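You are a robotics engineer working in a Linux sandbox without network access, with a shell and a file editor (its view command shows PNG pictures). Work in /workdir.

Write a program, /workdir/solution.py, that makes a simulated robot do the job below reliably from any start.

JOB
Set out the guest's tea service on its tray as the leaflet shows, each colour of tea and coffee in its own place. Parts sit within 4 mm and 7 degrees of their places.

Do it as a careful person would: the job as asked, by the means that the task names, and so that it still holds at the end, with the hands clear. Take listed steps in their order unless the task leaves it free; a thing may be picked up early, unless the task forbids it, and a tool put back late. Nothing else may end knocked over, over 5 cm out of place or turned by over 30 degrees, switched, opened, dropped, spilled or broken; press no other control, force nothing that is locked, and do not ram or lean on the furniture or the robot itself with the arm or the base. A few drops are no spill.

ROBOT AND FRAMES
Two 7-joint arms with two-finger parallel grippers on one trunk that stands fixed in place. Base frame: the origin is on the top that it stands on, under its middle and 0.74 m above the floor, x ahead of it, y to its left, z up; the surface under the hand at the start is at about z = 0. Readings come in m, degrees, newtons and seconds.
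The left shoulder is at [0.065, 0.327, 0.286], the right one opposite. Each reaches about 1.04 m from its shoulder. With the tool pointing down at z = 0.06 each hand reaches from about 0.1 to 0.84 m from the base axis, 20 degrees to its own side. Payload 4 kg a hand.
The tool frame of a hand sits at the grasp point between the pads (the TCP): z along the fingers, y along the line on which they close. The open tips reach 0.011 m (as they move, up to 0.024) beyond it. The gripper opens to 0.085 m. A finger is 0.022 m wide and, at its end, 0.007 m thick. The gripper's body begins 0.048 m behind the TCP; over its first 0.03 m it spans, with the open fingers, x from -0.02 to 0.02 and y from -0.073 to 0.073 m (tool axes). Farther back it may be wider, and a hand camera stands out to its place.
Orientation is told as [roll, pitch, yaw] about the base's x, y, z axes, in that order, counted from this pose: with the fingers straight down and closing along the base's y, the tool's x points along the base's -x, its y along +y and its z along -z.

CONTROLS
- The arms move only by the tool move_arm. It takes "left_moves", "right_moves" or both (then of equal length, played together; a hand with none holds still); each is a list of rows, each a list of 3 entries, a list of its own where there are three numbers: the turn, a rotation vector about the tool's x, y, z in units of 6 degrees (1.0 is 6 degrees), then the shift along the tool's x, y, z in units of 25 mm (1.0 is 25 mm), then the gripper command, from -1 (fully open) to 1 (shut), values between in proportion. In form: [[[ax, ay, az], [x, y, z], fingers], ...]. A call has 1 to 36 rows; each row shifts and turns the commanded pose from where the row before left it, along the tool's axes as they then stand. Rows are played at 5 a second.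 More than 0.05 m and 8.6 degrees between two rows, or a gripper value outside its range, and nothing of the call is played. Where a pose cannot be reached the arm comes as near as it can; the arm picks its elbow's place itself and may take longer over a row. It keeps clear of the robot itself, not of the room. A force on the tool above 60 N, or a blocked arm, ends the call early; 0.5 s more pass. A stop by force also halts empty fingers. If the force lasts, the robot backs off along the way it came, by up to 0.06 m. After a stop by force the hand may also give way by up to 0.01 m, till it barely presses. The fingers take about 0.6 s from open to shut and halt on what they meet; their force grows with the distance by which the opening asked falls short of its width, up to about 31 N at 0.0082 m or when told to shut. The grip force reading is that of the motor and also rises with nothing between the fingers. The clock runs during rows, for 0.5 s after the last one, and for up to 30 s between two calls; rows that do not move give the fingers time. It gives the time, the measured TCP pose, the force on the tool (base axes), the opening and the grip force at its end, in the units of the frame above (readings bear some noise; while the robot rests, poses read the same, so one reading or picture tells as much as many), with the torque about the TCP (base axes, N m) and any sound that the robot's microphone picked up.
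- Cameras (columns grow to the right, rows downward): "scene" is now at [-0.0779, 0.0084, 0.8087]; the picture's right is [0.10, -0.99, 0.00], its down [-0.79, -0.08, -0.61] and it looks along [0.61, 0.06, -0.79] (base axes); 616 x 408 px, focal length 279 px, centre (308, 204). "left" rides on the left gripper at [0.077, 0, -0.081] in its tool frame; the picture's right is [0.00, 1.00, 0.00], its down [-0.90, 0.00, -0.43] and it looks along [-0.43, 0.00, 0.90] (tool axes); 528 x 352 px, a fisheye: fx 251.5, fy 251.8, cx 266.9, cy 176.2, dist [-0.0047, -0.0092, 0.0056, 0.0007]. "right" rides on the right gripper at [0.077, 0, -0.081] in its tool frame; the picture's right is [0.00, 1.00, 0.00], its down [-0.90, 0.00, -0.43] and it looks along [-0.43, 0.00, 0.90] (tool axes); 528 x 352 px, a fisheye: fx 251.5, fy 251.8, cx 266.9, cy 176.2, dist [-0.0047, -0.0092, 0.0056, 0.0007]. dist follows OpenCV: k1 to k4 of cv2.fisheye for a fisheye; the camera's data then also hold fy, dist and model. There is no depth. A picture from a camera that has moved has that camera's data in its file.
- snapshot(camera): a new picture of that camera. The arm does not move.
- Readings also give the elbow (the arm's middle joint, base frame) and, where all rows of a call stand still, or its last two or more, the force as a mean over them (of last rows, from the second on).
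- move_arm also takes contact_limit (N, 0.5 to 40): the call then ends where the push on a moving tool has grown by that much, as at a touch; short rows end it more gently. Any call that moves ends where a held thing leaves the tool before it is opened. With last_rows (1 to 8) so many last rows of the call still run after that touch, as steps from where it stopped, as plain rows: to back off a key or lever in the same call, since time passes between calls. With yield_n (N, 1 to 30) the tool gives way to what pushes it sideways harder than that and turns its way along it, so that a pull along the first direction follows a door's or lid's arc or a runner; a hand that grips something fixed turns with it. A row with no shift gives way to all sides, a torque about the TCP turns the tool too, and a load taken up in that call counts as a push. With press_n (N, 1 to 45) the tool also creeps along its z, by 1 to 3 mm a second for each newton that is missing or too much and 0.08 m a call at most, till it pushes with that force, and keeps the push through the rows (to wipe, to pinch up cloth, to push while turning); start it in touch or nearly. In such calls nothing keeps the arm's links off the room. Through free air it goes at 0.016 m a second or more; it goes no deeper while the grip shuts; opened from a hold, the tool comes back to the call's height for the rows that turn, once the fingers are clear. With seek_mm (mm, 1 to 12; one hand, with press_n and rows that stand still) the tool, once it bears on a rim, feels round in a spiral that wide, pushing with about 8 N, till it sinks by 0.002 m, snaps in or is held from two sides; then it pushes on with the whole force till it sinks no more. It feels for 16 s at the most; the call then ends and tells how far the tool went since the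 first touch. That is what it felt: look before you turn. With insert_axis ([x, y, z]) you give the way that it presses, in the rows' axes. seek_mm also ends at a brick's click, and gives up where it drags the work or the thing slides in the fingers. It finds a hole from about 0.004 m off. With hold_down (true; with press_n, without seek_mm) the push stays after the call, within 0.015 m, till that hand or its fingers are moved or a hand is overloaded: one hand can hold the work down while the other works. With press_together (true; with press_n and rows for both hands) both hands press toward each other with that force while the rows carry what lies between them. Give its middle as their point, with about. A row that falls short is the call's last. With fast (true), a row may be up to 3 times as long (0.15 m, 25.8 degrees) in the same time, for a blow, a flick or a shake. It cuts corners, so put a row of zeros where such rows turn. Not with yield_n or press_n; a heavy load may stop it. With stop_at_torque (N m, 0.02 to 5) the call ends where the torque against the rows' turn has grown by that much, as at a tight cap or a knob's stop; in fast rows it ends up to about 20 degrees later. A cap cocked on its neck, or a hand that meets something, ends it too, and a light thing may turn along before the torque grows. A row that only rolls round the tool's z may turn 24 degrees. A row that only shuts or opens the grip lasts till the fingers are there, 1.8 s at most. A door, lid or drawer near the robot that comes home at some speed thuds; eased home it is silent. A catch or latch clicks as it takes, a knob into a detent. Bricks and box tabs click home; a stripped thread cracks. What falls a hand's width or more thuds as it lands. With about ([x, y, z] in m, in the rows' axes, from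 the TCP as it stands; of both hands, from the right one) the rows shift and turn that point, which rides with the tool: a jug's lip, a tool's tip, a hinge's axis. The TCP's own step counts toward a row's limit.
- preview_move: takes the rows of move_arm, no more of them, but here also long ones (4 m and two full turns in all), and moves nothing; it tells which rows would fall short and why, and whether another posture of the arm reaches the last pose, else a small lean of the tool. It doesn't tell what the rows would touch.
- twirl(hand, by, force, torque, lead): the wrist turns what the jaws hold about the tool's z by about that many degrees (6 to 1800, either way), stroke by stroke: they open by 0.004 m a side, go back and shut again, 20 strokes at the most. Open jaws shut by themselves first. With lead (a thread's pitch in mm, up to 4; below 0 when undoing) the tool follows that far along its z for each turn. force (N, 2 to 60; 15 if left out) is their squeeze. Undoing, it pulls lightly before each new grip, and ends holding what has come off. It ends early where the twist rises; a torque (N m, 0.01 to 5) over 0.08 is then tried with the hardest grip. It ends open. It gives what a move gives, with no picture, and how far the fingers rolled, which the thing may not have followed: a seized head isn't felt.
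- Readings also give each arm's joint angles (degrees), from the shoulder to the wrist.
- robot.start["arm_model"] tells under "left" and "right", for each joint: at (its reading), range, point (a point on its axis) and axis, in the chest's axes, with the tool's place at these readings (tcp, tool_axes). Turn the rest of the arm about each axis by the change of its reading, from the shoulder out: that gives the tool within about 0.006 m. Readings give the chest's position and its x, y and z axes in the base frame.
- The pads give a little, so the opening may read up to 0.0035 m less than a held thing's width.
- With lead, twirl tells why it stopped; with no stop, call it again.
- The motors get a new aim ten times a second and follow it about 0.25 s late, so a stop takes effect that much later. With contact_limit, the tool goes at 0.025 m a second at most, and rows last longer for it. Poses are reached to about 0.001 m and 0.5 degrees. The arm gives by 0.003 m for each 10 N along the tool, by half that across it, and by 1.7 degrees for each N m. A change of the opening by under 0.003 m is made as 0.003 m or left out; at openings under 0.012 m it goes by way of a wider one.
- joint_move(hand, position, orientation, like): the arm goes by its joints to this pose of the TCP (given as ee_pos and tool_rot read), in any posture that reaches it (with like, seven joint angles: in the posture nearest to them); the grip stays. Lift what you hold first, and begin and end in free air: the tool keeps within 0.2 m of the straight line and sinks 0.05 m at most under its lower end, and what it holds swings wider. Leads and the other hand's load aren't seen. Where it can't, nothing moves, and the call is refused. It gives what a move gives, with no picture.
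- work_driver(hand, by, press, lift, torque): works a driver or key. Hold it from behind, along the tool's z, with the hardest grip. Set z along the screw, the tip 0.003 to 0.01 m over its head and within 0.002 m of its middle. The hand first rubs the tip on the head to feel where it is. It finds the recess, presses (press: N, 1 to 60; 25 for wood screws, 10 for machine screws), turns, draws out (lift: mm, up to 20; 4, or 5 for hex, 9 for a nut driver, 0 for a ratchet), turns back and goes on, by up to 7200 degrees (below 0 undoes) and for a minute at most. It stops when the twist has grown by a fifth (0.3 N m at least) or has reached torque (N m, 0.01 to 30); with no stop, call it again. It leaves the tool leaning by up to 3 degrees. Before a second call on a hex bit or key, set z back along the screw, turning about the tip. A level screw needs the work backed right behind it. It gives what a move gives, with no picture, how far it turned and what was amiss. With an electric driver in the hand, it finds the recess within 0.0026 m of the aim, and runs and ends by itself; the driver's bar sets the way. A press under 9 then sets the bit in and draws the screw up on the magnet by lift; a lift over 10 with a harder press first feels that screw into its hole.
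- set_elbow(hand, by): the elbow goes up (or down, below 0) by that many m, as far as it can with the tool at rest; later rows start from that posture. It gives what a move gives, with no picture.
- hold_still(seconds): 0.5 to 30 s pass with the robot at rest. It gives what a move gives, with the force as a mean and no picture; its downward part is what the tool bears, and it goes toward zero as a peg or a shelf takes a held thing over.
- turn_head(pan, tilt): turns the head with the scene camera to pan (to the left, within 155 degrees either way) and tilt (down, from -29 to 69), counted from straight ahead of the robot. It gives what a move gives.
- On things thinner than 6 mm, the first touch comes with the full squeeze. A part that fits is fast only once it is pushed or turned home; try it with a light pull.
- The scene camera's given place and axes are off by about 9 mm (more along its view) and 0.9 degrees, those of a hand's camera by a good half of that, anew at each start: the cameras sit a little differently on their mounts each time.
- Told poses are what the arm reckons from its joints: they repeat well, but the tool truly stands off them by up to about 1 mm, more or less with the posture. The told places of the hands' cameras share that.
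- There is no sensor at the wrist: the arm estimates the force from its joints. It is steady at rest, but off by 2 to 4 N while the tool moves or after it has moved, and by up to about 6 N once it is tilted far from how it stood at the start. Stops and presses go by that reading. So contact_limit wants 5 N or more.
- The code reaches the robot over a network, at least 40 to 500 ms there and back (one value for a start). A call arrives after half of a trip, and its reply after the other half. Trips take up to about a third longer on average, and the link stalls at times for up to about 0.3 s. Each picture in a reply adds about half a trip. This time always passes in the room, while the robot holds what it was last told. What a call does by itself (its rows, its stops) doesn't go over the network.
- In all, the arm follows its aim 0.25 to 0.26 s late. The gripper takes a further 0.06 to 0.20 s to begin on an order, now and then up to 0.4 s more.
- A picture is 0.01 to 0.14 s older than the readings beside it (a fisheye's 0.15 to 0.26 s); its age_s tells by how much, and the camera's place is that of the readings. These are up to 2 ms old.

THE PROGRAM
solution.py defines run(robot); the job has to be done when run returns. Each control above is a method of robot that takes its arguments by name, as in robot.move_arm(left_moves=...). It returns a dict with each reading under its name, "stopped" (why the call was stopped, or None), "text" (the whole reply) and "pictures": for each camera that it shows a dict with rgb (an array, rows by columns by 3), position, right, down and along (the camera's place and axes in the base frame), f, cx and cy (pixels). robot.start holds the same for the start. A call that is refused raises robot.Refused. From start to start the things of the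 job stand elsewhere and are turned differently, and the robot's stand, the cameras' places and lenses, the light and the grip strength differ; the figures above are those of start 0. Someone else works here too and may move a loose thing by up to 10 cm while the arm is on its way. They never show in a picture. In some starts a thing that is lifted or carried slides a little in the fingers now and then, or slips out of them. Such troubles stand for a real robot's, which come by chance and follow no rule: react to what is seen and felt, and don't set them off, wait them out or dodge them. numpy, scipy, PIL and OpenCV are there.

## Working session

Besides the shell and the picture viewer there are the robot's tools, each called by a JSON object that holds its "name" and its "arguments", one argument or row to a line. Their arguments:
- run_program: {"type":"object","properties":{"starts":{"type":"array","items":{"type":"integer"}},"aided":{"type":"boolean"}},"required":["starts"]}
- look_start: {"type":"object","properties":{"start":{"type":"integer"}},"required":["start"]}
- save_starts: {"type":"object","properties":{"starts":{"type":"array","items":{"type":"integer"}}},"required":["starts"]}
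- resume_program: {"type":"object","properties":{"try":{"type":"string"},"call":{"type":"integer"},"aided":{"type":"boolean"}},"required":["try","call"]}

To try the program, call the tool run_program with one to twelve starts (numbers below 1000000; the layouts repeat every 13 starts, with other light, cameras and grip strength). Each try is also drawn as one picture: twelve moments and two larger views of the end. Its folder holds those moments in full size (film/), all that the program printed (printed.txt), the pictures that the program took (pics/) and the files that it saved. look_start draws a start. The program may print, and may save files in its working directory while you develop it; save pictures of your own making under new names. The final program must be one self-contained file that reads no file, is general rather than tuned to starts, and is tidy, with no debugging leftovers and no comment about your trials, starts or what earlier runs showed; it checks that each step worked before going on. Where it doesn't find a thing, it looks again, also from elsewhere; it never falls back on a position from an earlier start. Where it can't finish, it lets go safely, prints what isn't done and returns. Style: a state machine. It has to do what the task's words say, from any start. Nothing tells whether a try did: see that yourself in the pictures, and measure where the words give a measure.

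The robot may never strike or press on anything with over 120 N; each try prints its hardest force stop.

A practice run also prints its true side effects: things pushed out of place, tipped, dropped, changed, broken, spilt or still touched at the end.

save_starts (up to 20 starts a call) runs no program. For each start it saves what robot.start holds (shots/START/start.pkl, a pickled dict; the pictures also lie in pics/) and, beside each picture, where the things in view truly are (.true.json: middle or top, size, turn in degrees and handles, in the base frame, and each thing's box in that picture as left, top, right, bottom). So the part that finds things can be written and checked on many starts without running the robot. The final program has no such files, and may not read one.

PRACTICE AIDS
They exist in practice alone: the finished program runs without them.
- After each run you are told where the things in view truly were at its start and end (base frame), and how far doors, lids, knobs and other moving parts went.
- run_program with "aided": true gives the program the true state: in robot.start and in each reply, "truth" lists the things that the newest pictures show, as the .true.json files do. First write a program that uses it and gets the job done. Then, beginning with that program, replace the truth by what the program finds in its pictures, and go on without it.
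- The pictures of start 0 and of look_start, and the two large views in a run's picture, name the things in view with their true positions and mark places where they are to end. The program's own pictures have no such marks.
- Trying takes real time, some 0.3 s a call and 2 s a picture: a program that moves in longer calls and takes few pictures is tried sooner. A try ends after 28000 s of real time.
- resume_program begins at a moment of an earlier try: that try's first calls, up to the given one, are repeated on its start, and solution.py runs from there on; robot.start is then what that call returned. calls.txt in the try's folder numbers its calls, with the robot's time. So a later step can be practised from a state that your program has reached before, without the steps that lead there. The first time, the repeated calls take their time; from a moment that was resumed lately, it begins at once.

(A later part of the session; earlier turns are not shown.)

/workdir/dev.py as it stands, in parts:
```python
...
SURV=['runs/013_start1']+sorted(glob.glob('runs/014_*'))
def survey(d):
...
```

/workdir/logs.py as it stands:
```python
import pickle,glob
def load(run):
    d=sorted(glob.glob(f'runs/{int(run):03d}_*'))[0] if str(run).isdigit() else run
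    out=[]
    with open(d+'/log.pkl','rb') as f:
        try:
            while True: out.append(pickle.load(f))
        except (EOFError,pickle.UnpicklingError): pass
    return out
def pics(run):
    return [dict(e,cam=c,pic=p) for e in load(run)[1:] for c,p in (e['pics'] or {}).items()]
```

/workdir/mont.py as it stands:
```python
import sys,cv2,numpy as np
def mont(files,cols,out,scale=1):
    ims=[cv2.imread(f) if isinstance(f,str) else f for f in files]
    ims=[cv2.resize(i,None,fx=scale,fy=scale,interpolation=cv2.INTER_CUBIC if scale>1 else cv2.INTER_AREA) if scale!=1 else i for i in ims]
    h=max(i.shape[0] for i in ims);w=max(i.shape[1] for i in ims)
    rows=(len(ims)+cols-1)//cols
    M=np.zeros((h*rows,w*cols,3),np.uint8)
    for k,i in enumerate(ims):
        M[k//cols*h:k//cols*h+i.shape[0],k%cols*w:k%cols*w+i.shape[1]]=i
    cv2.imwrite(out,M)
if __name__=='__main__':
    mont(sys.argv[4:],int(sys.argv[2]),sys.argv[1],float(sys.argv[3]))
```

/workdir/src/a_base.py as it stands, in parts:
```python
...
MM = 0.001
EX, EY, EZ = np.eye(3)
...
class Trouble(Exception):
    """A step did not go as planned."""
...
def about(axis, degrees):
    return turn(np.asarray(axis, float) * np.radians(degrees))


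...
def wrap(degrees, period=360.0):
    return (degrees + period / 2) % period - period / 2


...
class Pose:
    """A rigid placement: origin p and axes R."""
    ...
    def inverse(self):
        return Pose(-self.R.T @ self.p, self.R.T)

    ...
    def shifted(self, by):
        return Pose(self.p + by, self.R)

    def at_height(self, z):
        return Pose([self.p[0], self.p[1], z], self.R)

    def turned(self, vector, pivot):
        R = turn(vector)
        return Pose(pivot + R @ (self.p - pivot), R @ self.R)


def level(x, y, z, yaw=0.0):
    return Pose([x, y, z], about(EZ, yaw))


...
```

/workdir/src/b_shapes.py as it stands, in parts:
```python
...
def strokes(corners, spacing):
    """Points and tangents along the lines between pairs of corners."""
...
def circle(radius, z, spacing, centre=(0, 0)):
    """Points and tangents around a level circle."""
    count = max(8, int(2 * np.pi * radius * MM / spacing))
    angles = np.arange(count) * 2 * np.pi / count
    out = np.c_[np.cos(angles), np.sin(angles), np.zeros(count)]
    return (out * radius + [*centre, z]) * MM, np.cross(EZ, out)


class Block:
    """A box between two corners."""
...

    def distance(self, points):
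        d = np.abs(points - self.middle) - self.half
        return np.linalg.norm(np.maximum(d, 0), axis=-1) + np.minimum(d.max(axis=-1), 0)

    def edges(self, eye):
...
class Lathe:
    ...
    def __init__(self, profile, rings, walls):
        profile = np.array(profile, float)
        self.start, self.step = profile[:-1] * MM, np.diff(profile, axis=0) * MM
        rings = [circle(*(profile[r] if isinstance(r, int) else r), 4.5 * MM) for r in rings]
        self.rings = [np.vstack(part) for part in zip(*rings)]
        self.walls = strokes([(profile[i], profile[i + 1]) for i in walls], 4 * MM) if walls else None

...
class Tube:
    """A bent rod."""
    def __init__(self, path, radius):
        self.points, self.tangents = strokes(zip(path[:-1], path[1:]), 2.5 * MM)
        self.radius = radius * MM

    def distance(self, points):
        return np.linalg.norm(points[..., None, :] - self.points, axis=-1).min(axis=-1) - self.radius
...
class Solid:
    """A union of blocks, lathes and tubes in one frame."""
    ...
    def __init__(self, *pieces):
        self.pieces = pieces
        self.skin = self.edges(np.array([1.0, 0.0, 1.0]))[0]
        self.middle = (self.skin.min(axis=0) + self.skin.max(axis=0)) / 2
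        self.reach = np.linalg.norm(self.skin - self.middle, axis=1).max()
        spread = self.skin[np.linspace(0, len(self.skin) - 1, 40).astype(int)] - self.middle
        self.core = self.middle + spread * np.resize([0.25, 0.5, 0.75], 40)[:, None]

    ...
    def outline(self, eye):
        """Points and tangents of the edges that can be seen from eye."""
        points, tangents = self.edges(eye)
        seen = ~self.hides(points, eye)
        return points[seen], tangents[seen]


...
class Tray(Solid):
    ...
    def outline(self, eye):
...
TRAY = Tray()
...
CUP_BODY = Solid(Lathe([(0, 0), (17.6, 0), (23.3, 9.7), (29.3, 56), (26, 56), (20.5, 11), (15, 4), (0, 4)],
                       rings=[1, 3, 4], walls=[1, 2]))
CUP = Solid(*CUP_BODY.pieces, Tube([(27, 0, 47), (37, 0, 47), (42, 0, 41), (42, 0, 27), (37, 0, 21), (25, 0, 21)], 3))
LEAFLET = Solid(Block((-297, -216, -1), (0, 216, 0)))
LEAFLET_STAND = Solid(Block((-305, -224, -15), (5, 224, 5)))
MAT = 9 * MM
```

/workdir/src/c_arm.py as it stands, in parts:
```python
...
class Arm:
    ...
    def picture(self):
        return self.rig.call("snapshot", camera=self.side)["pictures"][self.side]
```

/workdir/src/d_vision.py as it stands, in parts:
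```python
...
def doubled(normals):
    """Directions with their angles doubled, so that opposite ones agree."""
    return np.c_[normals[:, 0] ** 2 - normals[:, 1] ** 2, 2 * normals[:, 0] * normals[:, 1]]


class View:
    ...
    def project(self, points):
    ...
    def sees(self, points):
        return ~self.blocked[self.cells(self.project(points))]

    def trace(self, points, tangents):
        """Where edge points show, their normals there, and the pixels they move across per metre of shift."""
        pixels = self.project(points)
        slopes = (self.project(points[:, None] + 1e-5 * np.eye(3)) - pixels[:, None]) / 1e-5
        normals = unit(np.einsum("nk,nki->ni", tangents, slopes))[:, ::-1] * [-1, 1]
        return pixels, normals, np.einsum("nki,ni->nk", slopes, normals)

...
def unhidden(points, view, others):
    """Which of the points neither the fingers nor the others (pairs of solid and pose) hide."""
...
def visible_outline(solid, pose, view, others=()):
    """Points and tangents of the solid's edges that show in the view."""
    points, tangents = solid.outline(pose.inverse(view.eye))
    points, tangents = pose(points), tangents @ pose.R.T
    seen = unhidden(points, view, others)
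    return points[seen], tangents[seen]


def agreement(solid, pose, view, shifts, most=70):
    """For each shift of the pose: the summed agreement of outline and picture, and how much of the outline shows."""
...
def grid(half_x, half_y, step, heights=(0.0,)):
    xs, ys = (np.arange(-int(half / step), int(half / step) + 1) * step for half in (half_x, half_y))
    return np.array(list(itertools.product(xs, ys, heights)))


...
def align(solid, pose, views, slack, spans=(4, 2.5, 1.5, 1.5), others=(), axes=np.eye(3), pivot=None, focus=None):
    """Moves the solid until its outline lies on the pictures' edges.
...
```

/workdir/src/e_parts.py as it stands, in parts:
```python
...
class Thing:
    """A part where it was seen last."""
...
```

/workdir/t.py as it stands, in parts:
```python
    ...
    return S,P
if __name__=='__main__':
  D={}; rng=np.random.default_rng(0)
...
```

```bash
cd /workdir && python - <<'E'
s=open('src/b_shapes.py').read()
s=s.replace("""                             5 * MM)

    def distance(self, points):
        d = np.abs""","""                             5 * MM)
        self.skin = self.lines[0]

    def distance(self, points):
        d = np.abs""")
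s=s.replace("""        self.walls = strokes([(profile[i]""","""        self.skin = np.vstack([circle(r, z, 6 * MM)[0] for r, z in profile if r])
        self.walls = strokes([(profile[i]""")
s=s.replace("""        self.radius = radius * MM
""","""        self.radius = radius * MM
        self.skin = np.vstack([self.edges(eye)[0] for eye in (EX, EY)])
""")
s=s.replace("self.skin = self.edges(np.array([1.0, 0.0, 1.0]))[0]","self.skin = np.vstack([piece.skin for piece in pieces])")
s=s.replace("""CUP = Solid(*CUP_BODY.pieces, Tube([(27, 0, 47), (37, 0, 47), (42, 0, 41), (42, 0, 27), (37, 0, 21), (25, 0, 21)], 3))
""","""HANDLE = Solid(Tube([(27, 0, 47), (37, 0, 47), (42, 0, 41), (42, 0, 27), (37, 0, 21), (25, 0, 21)], 3))
CUP = Solid(*CUP_BODY.pieces, *HANDLE.pieces)
HOLDER = Solid(Block((-22, -7, 0), (22, 7, 10)))
""")
open('src/b_shapes.py','w').write(s)
E
cat > src/f_finding.py <<'E'


# --------------------------------------------------------------------------- the table and what stands on it

CELL = 3 * MM
TILE = 0.05
TABLE_HUE = ((0.055, -0.085), (0.08, -0.125), 0.02)
MAT_HUE = ((-0.11, 0.11), (-0.16, 0.15), 0.025)


def tints(views, points, hue, blur=1.0):
    """For each view and point: how like the hue the picture is there, and how much that view counts."""
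    likeness, weights = [], []
    for view in views:
        at = view.cells(view.project(points))
        likeness.append(cv2.GaussianBlur(view.likeness(hue), (0, 0), blur)[at])
        weights.append(~view.blocked[at] / np.linalg.norm(points - view.eye, axis=1) ** 2)
    return np.array(likeness), np.array(weights)


def mean_tint(views, points, hue, blur=1.0):
    likeness, weights = tints(views, points, hue, blur)
    return (likeness * weights).sum(axis=0) / (weights.sum(axis=0) + 1)


def clearance(points, shapes, enough=0.03):
    """The least distance from the points to the shapes (pairs of solid and pose), up to enough."""
    least = enough
    for solid, pose in shapes:
        near = points[np.linalg.norm(points - pose(solid.middle), axis=1) < solid.reach + least]
        if len(near):
            least = min(least, solid.distance(pose.inverse(near)).min())
    return least


class Table:
    """What stays put: the top, the tray, the mats, the leaflet, and things that are no part of the job."""

    def __init__(self, tray, views):
        self.tray = tray
        self.frame = tray @ Pose([-0.45, -0.7, 0])
        self.size = (250, 440)
        self.cells = self.frame(np.array(list(np.ndindex(*self.size, 1))) * CELL)
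        self.leaflet = self.find_leaflet(views)
        self.mats = self.find_mats(views)
        self.holders = []
        taken = self.under([(TRAY, tray), *self.mats], 6 * MM)
        bare = self.opened(mean_tint(views, self.cells, TABLE_HUE) > 0.5) | taken
        labels, _ = ndimage.label(bare)
        top = np.argwhere(labels == labels[self.index(tray.p)])[:, ::-1].astype(np.int32)
        self.top = cv2.fillConvexPoly(np.zeros(self.size, np.uint8), cv2.convexHull(top), 1).astype(bool)
        local = self.leaflet.inverse(self.cells)
        self.behind_leaflet = ((local[:, 2] < 0) & (np.abs(local[:, 1]) < 0.216)).reshape(self.size)
        self.room = np.ones(self.size)

    def index(self, points):
        at = np.round(self.frame.inverse(points)[..., :2] / CELL).astype(int)
        return at[..., 0].clip(0, self.size[0] - 1), at[..., 1].clip(0, self.size[1] - 1)

    def opened(self, mask, size=3):
        return ndimage.binary_opening(mask.reshape(self.size), np.ones((size, size)))

    def under(self, shapes, margin):
        """The cells that the shapes stand over."""
        mask = np.zeros(self.size, np.uint8)
        for solid, pose in shapes:
            cv2.fillConvexPoly(mask, cv2.convexHull(np.c_[self.index(pose(solid.skin))[::-1]].astype(np.int32)), 1)
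        return ndimage.distance_transform_edt(mask == 0) * CELL <= margin

    def find_leaflet(self, views):
        shifts, best = grid(0.07, 0.1, 4 * MM), []
        for yaw in np.arange(-12, 12.1, 1.2):
            pose = self.tray @ Pose([-0.19, 0, 8 * MM], about(EZ, yaw) @ about(EY, 59))
            fits, seen = np.sum([agreement(LEAFLET, pose, view, shifts, 80) for view in views], axis=0)
            score = fits / (seen + 0.2)
            best.append((score.max(), pose.shifted(shifts[score.argmax()])))
        score, pose = max(best, key=lambda pair: pair[0])
        if score < 0.2:
            raise Trouble("the leaflet's stand was not found")
        return align(LEAFLET, pose, views, (10, 10, 0, 0, 0, 3)).pose

    def find_mats(self, views):
        labels, count = ndimage.label(self.opened(mean_tint(views, self.cells + EZ * MAT, MAT_HUE) > 0.4))
        patches = [self.cells[labels.ravel() == label] for label in range(1, count + 1)]
        mats = []
        for side in (-1, 1):
            own = [patch for patch in patches
                   if len(patch) > 150 and 0.15 < side * self.tray.inverse(patch.mean(axis=0))[1] < 0.46]
            if own:
                centre, size, yaw = cv2.minAreaRect(np.vstack(own)[:, :2].astype(np.float32))
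                x, y = (np.array(size) + CELL) / 2 / MM
                mats.append((Solid(Block((-x, -y, 0), (x, y, MAT / MM))), level(*centre, 0, yaw)))
        return mats

    def map_clutter(self, views, things):
        """Notes how far each cell lies from things that are no part of the job."""
        bare = np.zeros(len(self.cells), bool)
        for hue, z in ((TABLE_HUE, 0.0), (MAT_HUE, MAT)):
            likeness, weights = tints(views, self.cells + EZ * z, hue)
            bare |= ((likeness > 0.3) & (weights > 0)).any(axis=0)
        known = self.under([(TRAY, self.tray), *(thing.shape for thing in things)], 9 * MM) | self.behind_leaflet
        clutter = (~bare & (weights > 0).any(axis=0)).reshape(self.size) & self.top & ~known
        self.room = ndimage.distance_transform_edt(~self.opened(clutter)) * CELL

    def inside_mat(self, points):
        """How far the points lie inside a mat's border; below zero outside."""
        return np.max([np.full(len(points), -1.0)] + [(mat.pieces[0].half - np.abs(pose.inverse(points)))[:, :2].min(axis=1)
                                                      for mat, pose in self.mats], axis=0)

    def supports(self, points):
        """The lowest and the highest level at which a part may stand at each of the points."""
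        local, inside = self.tray.inverse(points), self.inside_mat(points)
        deck = np.max([(np.abs(local - piece.middle) < piece.half)[:, :2].all(axis=1) * 2 * piece.half[2]
                       for piece in TRAY.pieces], axis=0)
        return np.c_[np.where((deck > 0) | (inside > 6 * MM), MAT, 0), np.maximum(deck, MAT * (inside > -0.02))]

    @property
    def shapes(self):
        return [(TRAY, self.tray), (LEAFLET_STAND, self.leaflet), *self.mats, *self.holders]


# --------------------------------------------------------------------------- finding the parts

def best_views(views, point, most=3):
    """The views that show a point best, each with a weight."""
    weighed = [(view.eye[2] ** 0.5 / np.linalg.norm(view.eye - point) ** 2.5, view) for view in views
               if view.sees(point + grid(0.02, 0.02, 0.02)).mean() > 0.3]
    weighed = sorted(weighed, key=lambda pair: -pair[0])[:most]
    return [(weight / weighed[0][0], view) for weight, view in weighed]


def edge_fits(solid, pose, view, others=()):
    """How well each visible point of the outline lies on an edge of the picture, from -1 to 1."""
    points, tangents = visible_outline(solid, pose, view, others)
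    if len(points) < 3:
        return np.zeros(0)
    pixels, normals, _ = view.trace(points, tangents)
    return (view.flow[view.cells(pixels)] * doubled(normals)).sum(axis=1)


def evidence(kind, pose, views, others=()):
    """How well the pictures bear out the part at this pose: its edges, its colour, and how much of it shows."""
    edges = colour = shown = tinted = 0.0
    for weight, view in best_views(views, pose(kind.solid.middle)):
        fits = edge_fits(kind.solid, pose, view, others)
        share = weight / len(kind.solid.outline(pose.inverse(view.eye))[0])
        edges, shown = edges + share * fits.sum(), shown + share * len(fits)
        core = pose(kind.solid.core)
        core = core[unhidden(core, view, others)]
        colour += weight * view.likeness(kind.hue)[view.cells(view.project(core))].sum()
        tinted += weight * len(core)
    return edges / (shown + 0.05), colour / (tinted + 2), shown


def merit(kind, pose, views, others=()):
    edges, colour, shown = evidence(kind, pose, views, others)
    return edges * min(1.0, 0.5 + colour / 0.7) if shown > 0.2 else 0.0


def stances(kind, fallen):
    """The ways a part may be turned, standing or lying."""
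    step = np.degrees(4.5 * MM / kind.solid.reach)
    if fallen:
        return [about(EZ, yaw) @ about(EY, tilt) @ about(EZ, 90) for tilt in kind.lying
                for yaw in (np.arange(0, 360, 1.4 * step) if tilt < 180 else [0])]
    return [about(EZ, yaw) for yaw in (np.arange(0, 360 / kind.fold, step) if kind.fold > 1 else [0])]


def rest_height(solid, R):
    return -(solid.skin @ R[2]).min()


def suspects(kind, fallen, cells, views, table):
    """The poses at which the part's outline and colour best match the pictures, best first."""
    body, turns = kind.body or kind.solid, stances(kind, fallen)
    if kind.fold == 2 and not fallen:
        cells = cells[table.inside_mat(cells) > 0.01]
    if not turns or not len(cells):
        return []
    floors = table.supports(cells)
    middles = cells + EZ * (floors.mean(axis=1) + rest_height(body, turns[0]) + body.middle @ turns[0][2])[:, None]
    tint = mean_tint(views, middles, kind.hue, blur=2.0)
    chosen = np.flatnonzero(tint > 0.18)
    keys = np.floor(cells[chosen, :2] / TILE) @ [1000, 1]
    tiles = sorted((chosen[keys == key] for key in np.unique(keys)), key=lambda tile: -np.sort(tint[tile])[-30:].sum())
    found = []
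    for tile in tiles[:200 if len(turns) == 1 else 20]:
        twice = tile[floors[tile, 1] > floors[tile, 0]]
        spots = np.vstack([cells[tile] + EZ * floors[tile, :1], cells[twice] + EZ * floors[twice, 1:]])
        centre, seeing, best = spots.mean(axis=0), best_views(views, middles[tile].mean(axis=0)), []
        for R in turns:
            pose = Pose(centre - R @ body.middle * [1, 1, 0] + EZ * rest_height(body, R), R)
            total, shown = np.zeros(len(spots)), 0.25
            for weight, view in seeing:
                fits, seen = agreement(body, pose, view, spots - centre, most=50)
                total, shown = total + weight * fits, shown + weight * seen
            score = total / shown + 0.2 * tint[np.r_[tile, twice]]
            best.append((score.max(), pose.shifted(spots[score.argmax()] - centre)))
        found += sorted(best, key=lambda pair: -pair[0])[:2 if fallen else 1]
    return [pose for _, pose in sorted(found, key=lambda pair: -pair[0])]


def with_handle(pose, views):
    """Turns a cup about its axis to where the pictures show its handle."""
    def score(turned):
        total = 0.0
        for view in views:
            rod = turned(HANDLE.pieces[0].points)
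            rod = rod[unhidden(rod, view, [(CUP_BODY, pose)])]
            total += (edge_fits(HANDLE, turned, view, [(CUP_BODY, pose)]) - 0.2).sum()
            total += 0.6 * (view.likeness(WHITE)[view.cells(view.project(rod))] - 0.5).sum()
        return total

    turns = [pose @ Pose(R=about(EZ, spin)) for spin in range(0, 360, 5)]
    return max((turned for turned in turns if turned(HANDLE.skin)[:, 2].min() > -6 * MM), key=score, default=pose)


def settle(kind, pose, views, table, others=(), spans=(4, 2.5, 1.5, 1.5)):
    """Fits a part to the pictures: level on what is under it, unless a tilted pose is clearly better."""
    solid = kind.solid
    views = [view for _, view in best_views(views, pose(solid.middle))]
    spin = 6 if kind.fold else 0
    starts, fits = [pose], []
    if pose.tilt < 35:
        middle = pose(solid.middle)
        floors = table.supports(middle[None])[0]
        for floor in set(floors):
            flat = level(*middle[:2], floor, pose.yaw) @ Pose(-solid.middle * [1, 1, 0])
            flat = align(solid, flat, views, (6, 6, 0, 0, 0, spin), spans, others).pose
            fits.append((merit(kind, flat, views, others) + 0.04, flat))
        if floors[0] < floors[1] and kind.fold != 2:
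            flat = max(fits, key=lambda pair: pair[0])[1].at_height(floors.mean())
            starts += [flat.turned(about(EZ, yaw) @ EX * 0.3, flat(solid.middle)) for yaw in range(0, 360, 60)]
    for start in starts:
        free = align(solid, start, views, (6, 6, 4, 10, 10, spin), spans, others, axes=start.R).pose
        fits.append((merit(kind, free, views, others), free))
    score, pose = max(fits, key=lambda pair: pair[0])
    return Thing(kind, pose, score)


def overlap(thing, other):
    """Whether two parts claim the same room."""
    apart = np.linalg.norm(thing.middle - other.middle)
    return apart < 0.015 or apart < 0.15 and any(
        clearance(a.pose(np.vstack([a.kind.solid.core, a.kind.solid.skin])), [b.shape]) < -1.2 * MM - 0.04 * apart
        for a, b in ((thing, other), (other, thing)))


def detect(wanted, views, table, known, near=None):
    """Looks in the views for the wanted parts (a list of kinds), clear of the known ones: standing, then lying."""
    found, guesses = [], []
    for fallen, enough in ((False, 0.52), (True, 0.4)):
        missing = list(wanted)
        for thing in found:
            missing.remove(thing.kind)
        free = ndimage.binary_dilation(table.top, iterations=2) & ~table.behind_leaflet
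        cells = table.cells[(free & ~table.under([thing.shape for thing in known + found], 0)).ravel()]
        if near is not None:
            cells = cells[np.linalg.norm((cells - near)[:, :2], axis=1) < 0.16]
        for kind in dict.fromkeys(missing):
            for pose in suspects(kind, fallen, cells, views, table)[:2 * missing.count(kind) + 3]:
                others = [thing.shape for thing in known + found if np.linalg.norm(thing.pose.p - pose.p) < 0.15]
                if kind.body:
                    seeing = [view for _, view in best_views(views, pose.p)]
                    pose = align(kind.body, pose, seeing, (6, 6, 3, 4, 4, 0), axes=pose.R).pose
                    pose = with_handle(pose, seeing)
                if merit(kind, pose, views, others) > 0.15:
                    guesses.append(settle(kind, pose, views, table, others))
        for guess in sorted(guesses, key=lambda thing: -thing.merit):
            if guess.merit > enough and guess.kind in missing and not any(overlap(guess, other) for other in known + found):
                missing.remove(guess.kind)
                found.append(guess)
    DEBUG.extend(guesses)
    return found
DEBUG=[]
E
cat > t2.py <<'E'
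from dev import *
from multiprocessing import Pool
ALL=[LOWER,UPPER,BREAKFAST,MINT,CAMOMILE,BERRY,MILK,MILK,TEAL,TEAL,GOLD,GOLD,WELCOME,WATER,WATER,PLATE,PLATE,COFFEE_CUP,COFFEE_CUP]
def job(d):
    cv2.setNumThreads(1)
    V,tray,T=survey(d); t0=time.time(); DEBUG.clear(); o=''
    tb=Table(tray,[v for v in V if v.tag!='cal']); t1=time.time()
    F=detect(ALL,V,tb,[]); w=list(ALL)
    for f in F: w.remove(f.kind)
    tb.map_clutter(V,F)
    o+=f"{d[-7:]} {t1-t0:.1f}+{time.time()-t1:.1f}s missing {[k.name for k in w]} mats {[(m.pieces[0].half[:2]*2).round(3).tolist() for m,p in tb.mats]}\n"
    R=[]
    for f in F:
        t=min(T,key=lambda t:np.linalg.norm(f.middle-t['centre'])); e=np.linalg.norm(f.middle-t['centre'])/MM
        R.append((f.kind.name,f.merit))
        if f.pose.tilt>0 or 3.5<e<20 or(e>=20 and f.kind not in(MILK,TEAL)) or (f.kind.fold and abs(wrap(f.pose.yaw-t['yaw'],360/f.kind.fold))>4): o+=f"    {f.kind.name} {f.middle.round(3)} tilt {f.pose.tilt:.0f} yaw {f.pose.yaw:.0f} m {f.merit:.2f}"+(f" | err {e:.1f} tilt {t['tilt']} yaw {t['yaw']}\n" if e<20 else "\n")
    false=[(g.kind.name,g.merit) for g in DEBUG if not any(overlap(g,f) for f in F)]
    M=np.full(tb.size+(3,),40,np.uint8); M[tb.top]=(150,190,210); M[tb.under(tb.mats,0)]=(200,150,100); M[tb.under([(TRAY,tray)],0)]=(40,60,100); M[tb.behind_leaflet]=230; M[tb.room==0]=(0,0,255)
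    M[tb.under([f.shape for f in F],0)]=(0,160,0)
    pickle.dump([(ALL.index(f.kind),f.pose.p,f.pose.R) for f in F],open(d+'/found.pkl','wb'))
    return o,R,false,M[::-1,::-1].copy()
if __name__=='__main__':
    with Pool(2) as p: res=p.map(job,[SURV[int(i)] for i in sys.argv[1:]] or SURV,1)
    print(''.join(r[0] for r in res))
    for n in dict.fromkeys(k.name for k in ALL):
        a=np.array([x[1] for r in res for x in r[1] if x[0]==n]); b=sorted([x[1] for r in res for x in r[2] if x[0]==n])[-3:]
        if len(a): print(n.ljust(14),np.percentile(a,[0,10,50]).round(2),'false',np.array(b).round(2).tolist())
    mont([r[3] for r in res],3,'v/a.png')
E
OMP_NUM_THREADS=1 python t2.py
```

```text
_start1 3.2+21.9s missing [] mats [[0.222, 0.315], [0.222, 0.318]]
    cup [ 0.678 -0.078  0.028] tilt 86 yaw -31 m 0.49 | err 2.7 tilt 86 yaw -30.0
start13 3.3+15.0s missing [] mats [[0.318, 0.22], [0.318, 0.216]]
    breakfast tea [0.548 0.363 0.035] tilt 1 yaw 0 m 0.74 | err 1.5 tilt 0 yaw 90.0
start15 2.8+15.7s missing [] mats [[0.315, 0.219], [0.318, 0.216]]
    gold capsule [0.711 0.732 0.023] tilt 0 yaw 0 m 0.63 | err 5.8 tilt 19 yaw -109.0
start17 3.0+17.6s missing [] mats [[0.219, 0.315], [0.216, 0.315]]
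    gold capsule [0.63  0.733 0.023] tilt 0 yaw 0 m 0.64 | err 5.6 tilt 19 yaw -176.0
start18 2.9+24.0s missing [] mats [[0.315, 0.219], [0.315, 0.216]]
    water bottle [0.425 0.088 0.078] tilt 0 yaw 0 m 0.53 | err 3.3 tilt 0 yaw 90.0
    water bottle [0.515 0.099 0.077] tilt 0 yaw 0 m 0.48 | err 2.6 tilt 0 yaw 137.0
start19 3.4+16.6s missing [] mats [[0.315, 0.219], [0.315, 0.216]]
    milk pot [0.652 0.826 0.022] tilt 7 yaw -0 m 0.79
    welcome card [0.588 0.227 0.051] tilt 0 yaw 89 m 0.58 | err 5.1 tilt 0 yaw 90.0
start21 3.2+18.6s missing ['milk pot'] mats [[0.219, 0.316], [0.318, 0.219]]
    gold capsule [0.727 0.709 0.021] tilt 19 yaw 3 m 0.66 | err 1.8 tilt 20 yaw -142.0
start22 3.0+16.6s missing [] mats [[0.315, 0.219], [0.318, 0.219]]
    gold capsule [0.72  0.787 0.021] tilt 22 yaw -2 m 0.67 | err 1.5 tilt 22 yaw -140.0
start23 3.1+22.0s missing [] mats [[0.216, 0.315], [0.222, 0.318]]
    cup [0.726 0.019 0.035] tilt 85 yaw -162 m 0.44 | err 13.2 tilt 86 yaw -148.0
start24 2.9+15.4s missing [] mats [[0.318, 0.22], [0.318, 0.216]]
    breakfast tea [0.563 0.244 0.035] tilt 1 yaw 2 m 0.68 | err 1.5 tilt 0 yaw -88.0
    cup [ 0.72  -0.092  0.028] tilt 0 yaw 85 m 0.61 | err 2.4 tilt 0 yaw 89.0
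    cup [ 0.724 -0.374  0.037] tilt 0 yaw -164 m 0.58 | err 9.3 tilt 0 yaw -165.0
start25 2.7+14.1s missing [] mats [[0.315, 0.216], [0.318, 0.219]]
    gold capsule [0.718 0.658 0.021] tilt 22 yaw 2 m 0.67 | err 3.0 tilt 22 yaw 83.0
    cup [ 0.687 -0.252  0.028] tilt 0 yaw -114 m 0.64
    welcome card [0.588 0.135 0.051] tilt 0 yaw 91 m 0.60 | err 4.0 tilt 0 yaw 90.0

lower divider  [0.75 0.77 0.78] false [0.44, 0.44, 0.5]
upper divider  [0.74 0.77 0.8 ] false [0.43, 0.44, 0.47]
breakfast tea  [0.68 0.68 0.75] false [0.23, 0.24, 0.3]
mint tea       [0.67 0.68 0.71] false [0.22, 0.25]
camomile tea   [0.77 0.78 0.81] false []
berry tea      [0.55 0.66 0.74] false [0.22, 0.22, 0.23]
milk pot       [0.64 0.69 0.79] false [0.36, 0.36, 0.38]
teal capsule   [0.66 0.73 0.76] false []
gold capsule   [0.63 0.66 0.76] false []
welcome card   [0.57 0.58 0.66] false [0.4, 0.48, 0.48]
water bottle   [0.48 0.54 0.63] false []
saucer         [0.67 0.68 0.73] false [0.22, 0.28, 0.3]
cup            [0.44 0.58 0.65] false [0.57, 0.61, 0.62]
```

View /workdir/v/a.png

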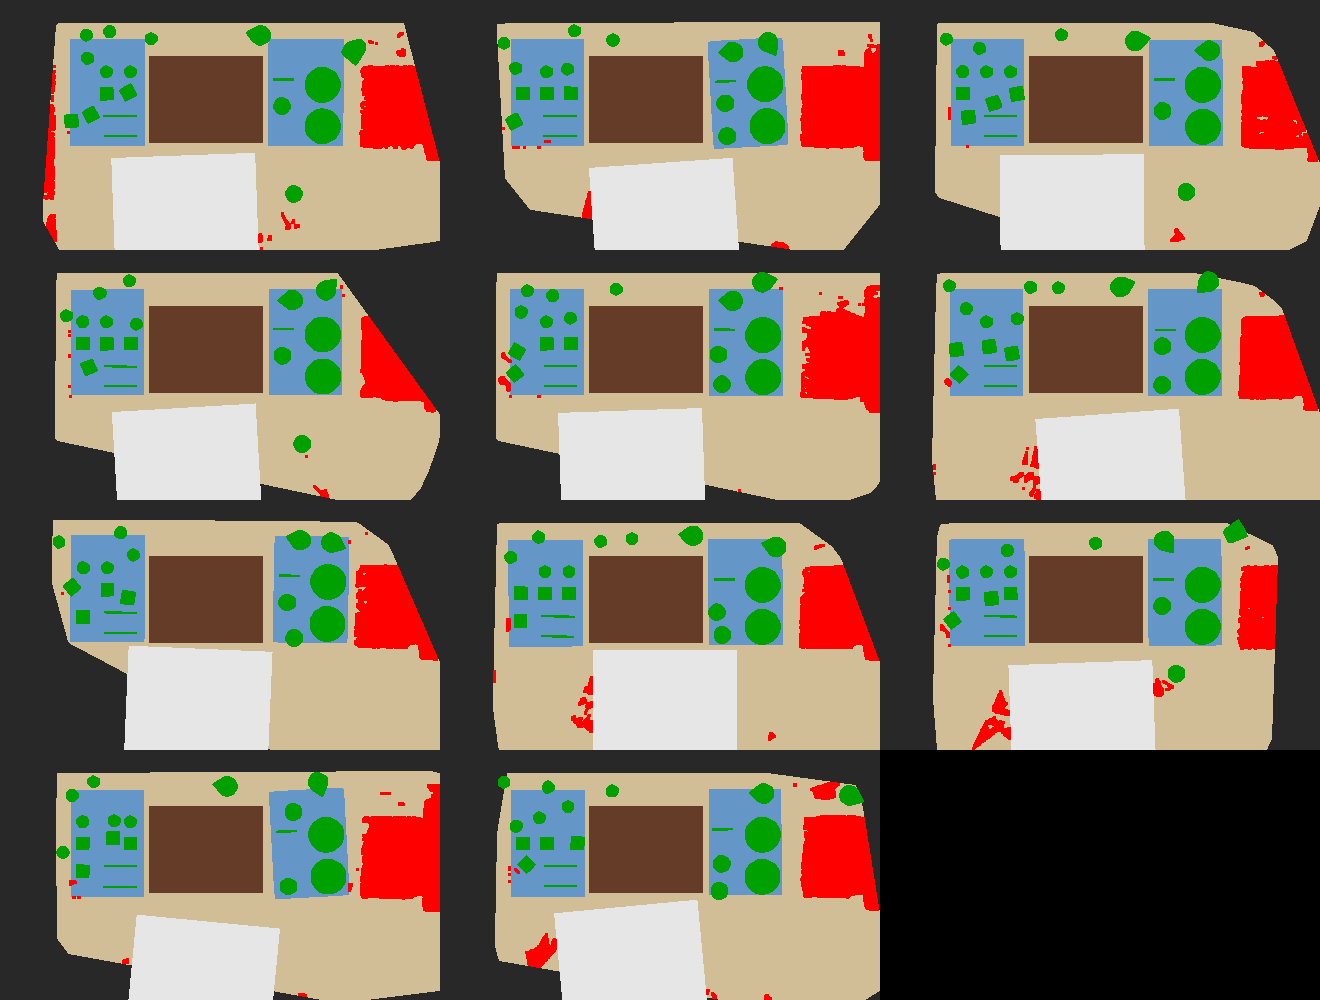

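```bash
cd /workdir
python - <<'E'
from dev import *
I=[]
from t2 import ALL
for i in (0,8):
    d=SURV[i]; V,tray,T=survey(d); F=[Thing(ALL[k],Pose(p,R)) for k,p,R in pickle.load(open(d+'/found.pkl','rb'))]
    c=[f for f in F if f.pose.tilt>50][0]; print(c.pose.p,c.pose.R[:,2],c.pose.R[:,0])
    for w,v in best_views(V,c.middle):
        px=v.project(c.middle); s=3.2
        im=cv2.warpAffine(v.picture['rgb'][:,:,::-1].copy(),np.array([[s,0,240-px[0]*s],[0,s,200-px[1]*s]]),(480,400),flags=cv2.INTER_CUBIC)
        for q in (v.project(visible_outline(*c.shape,v)[0])-px)*s+[240,200]: cv2.circle(im,tuple(int(round(a)) for a in q),1,(0,0,255),-1)
        I.append(im)
V,tray,T=survey(SURV[6]); S=sorted([v for v in V if v.tag=='survey'],key=lambda v:-v.eye[1]); I+=[v.picture['rgb'][:,20:500,::-1].copy() for v in S[:3]]
mont(I,3,'v/a.png')
E
```

```text
[ 0.6853 -0.0503  0.0267] [-0.5119 -0.8564  0.0675] [ 0.8557 -0.5153 -0.0481]
[0.7165 0.0444 0.0256] [ 0.464  -0.8817  0.0848] [-0.4396 -0.1461  0.8862]
```

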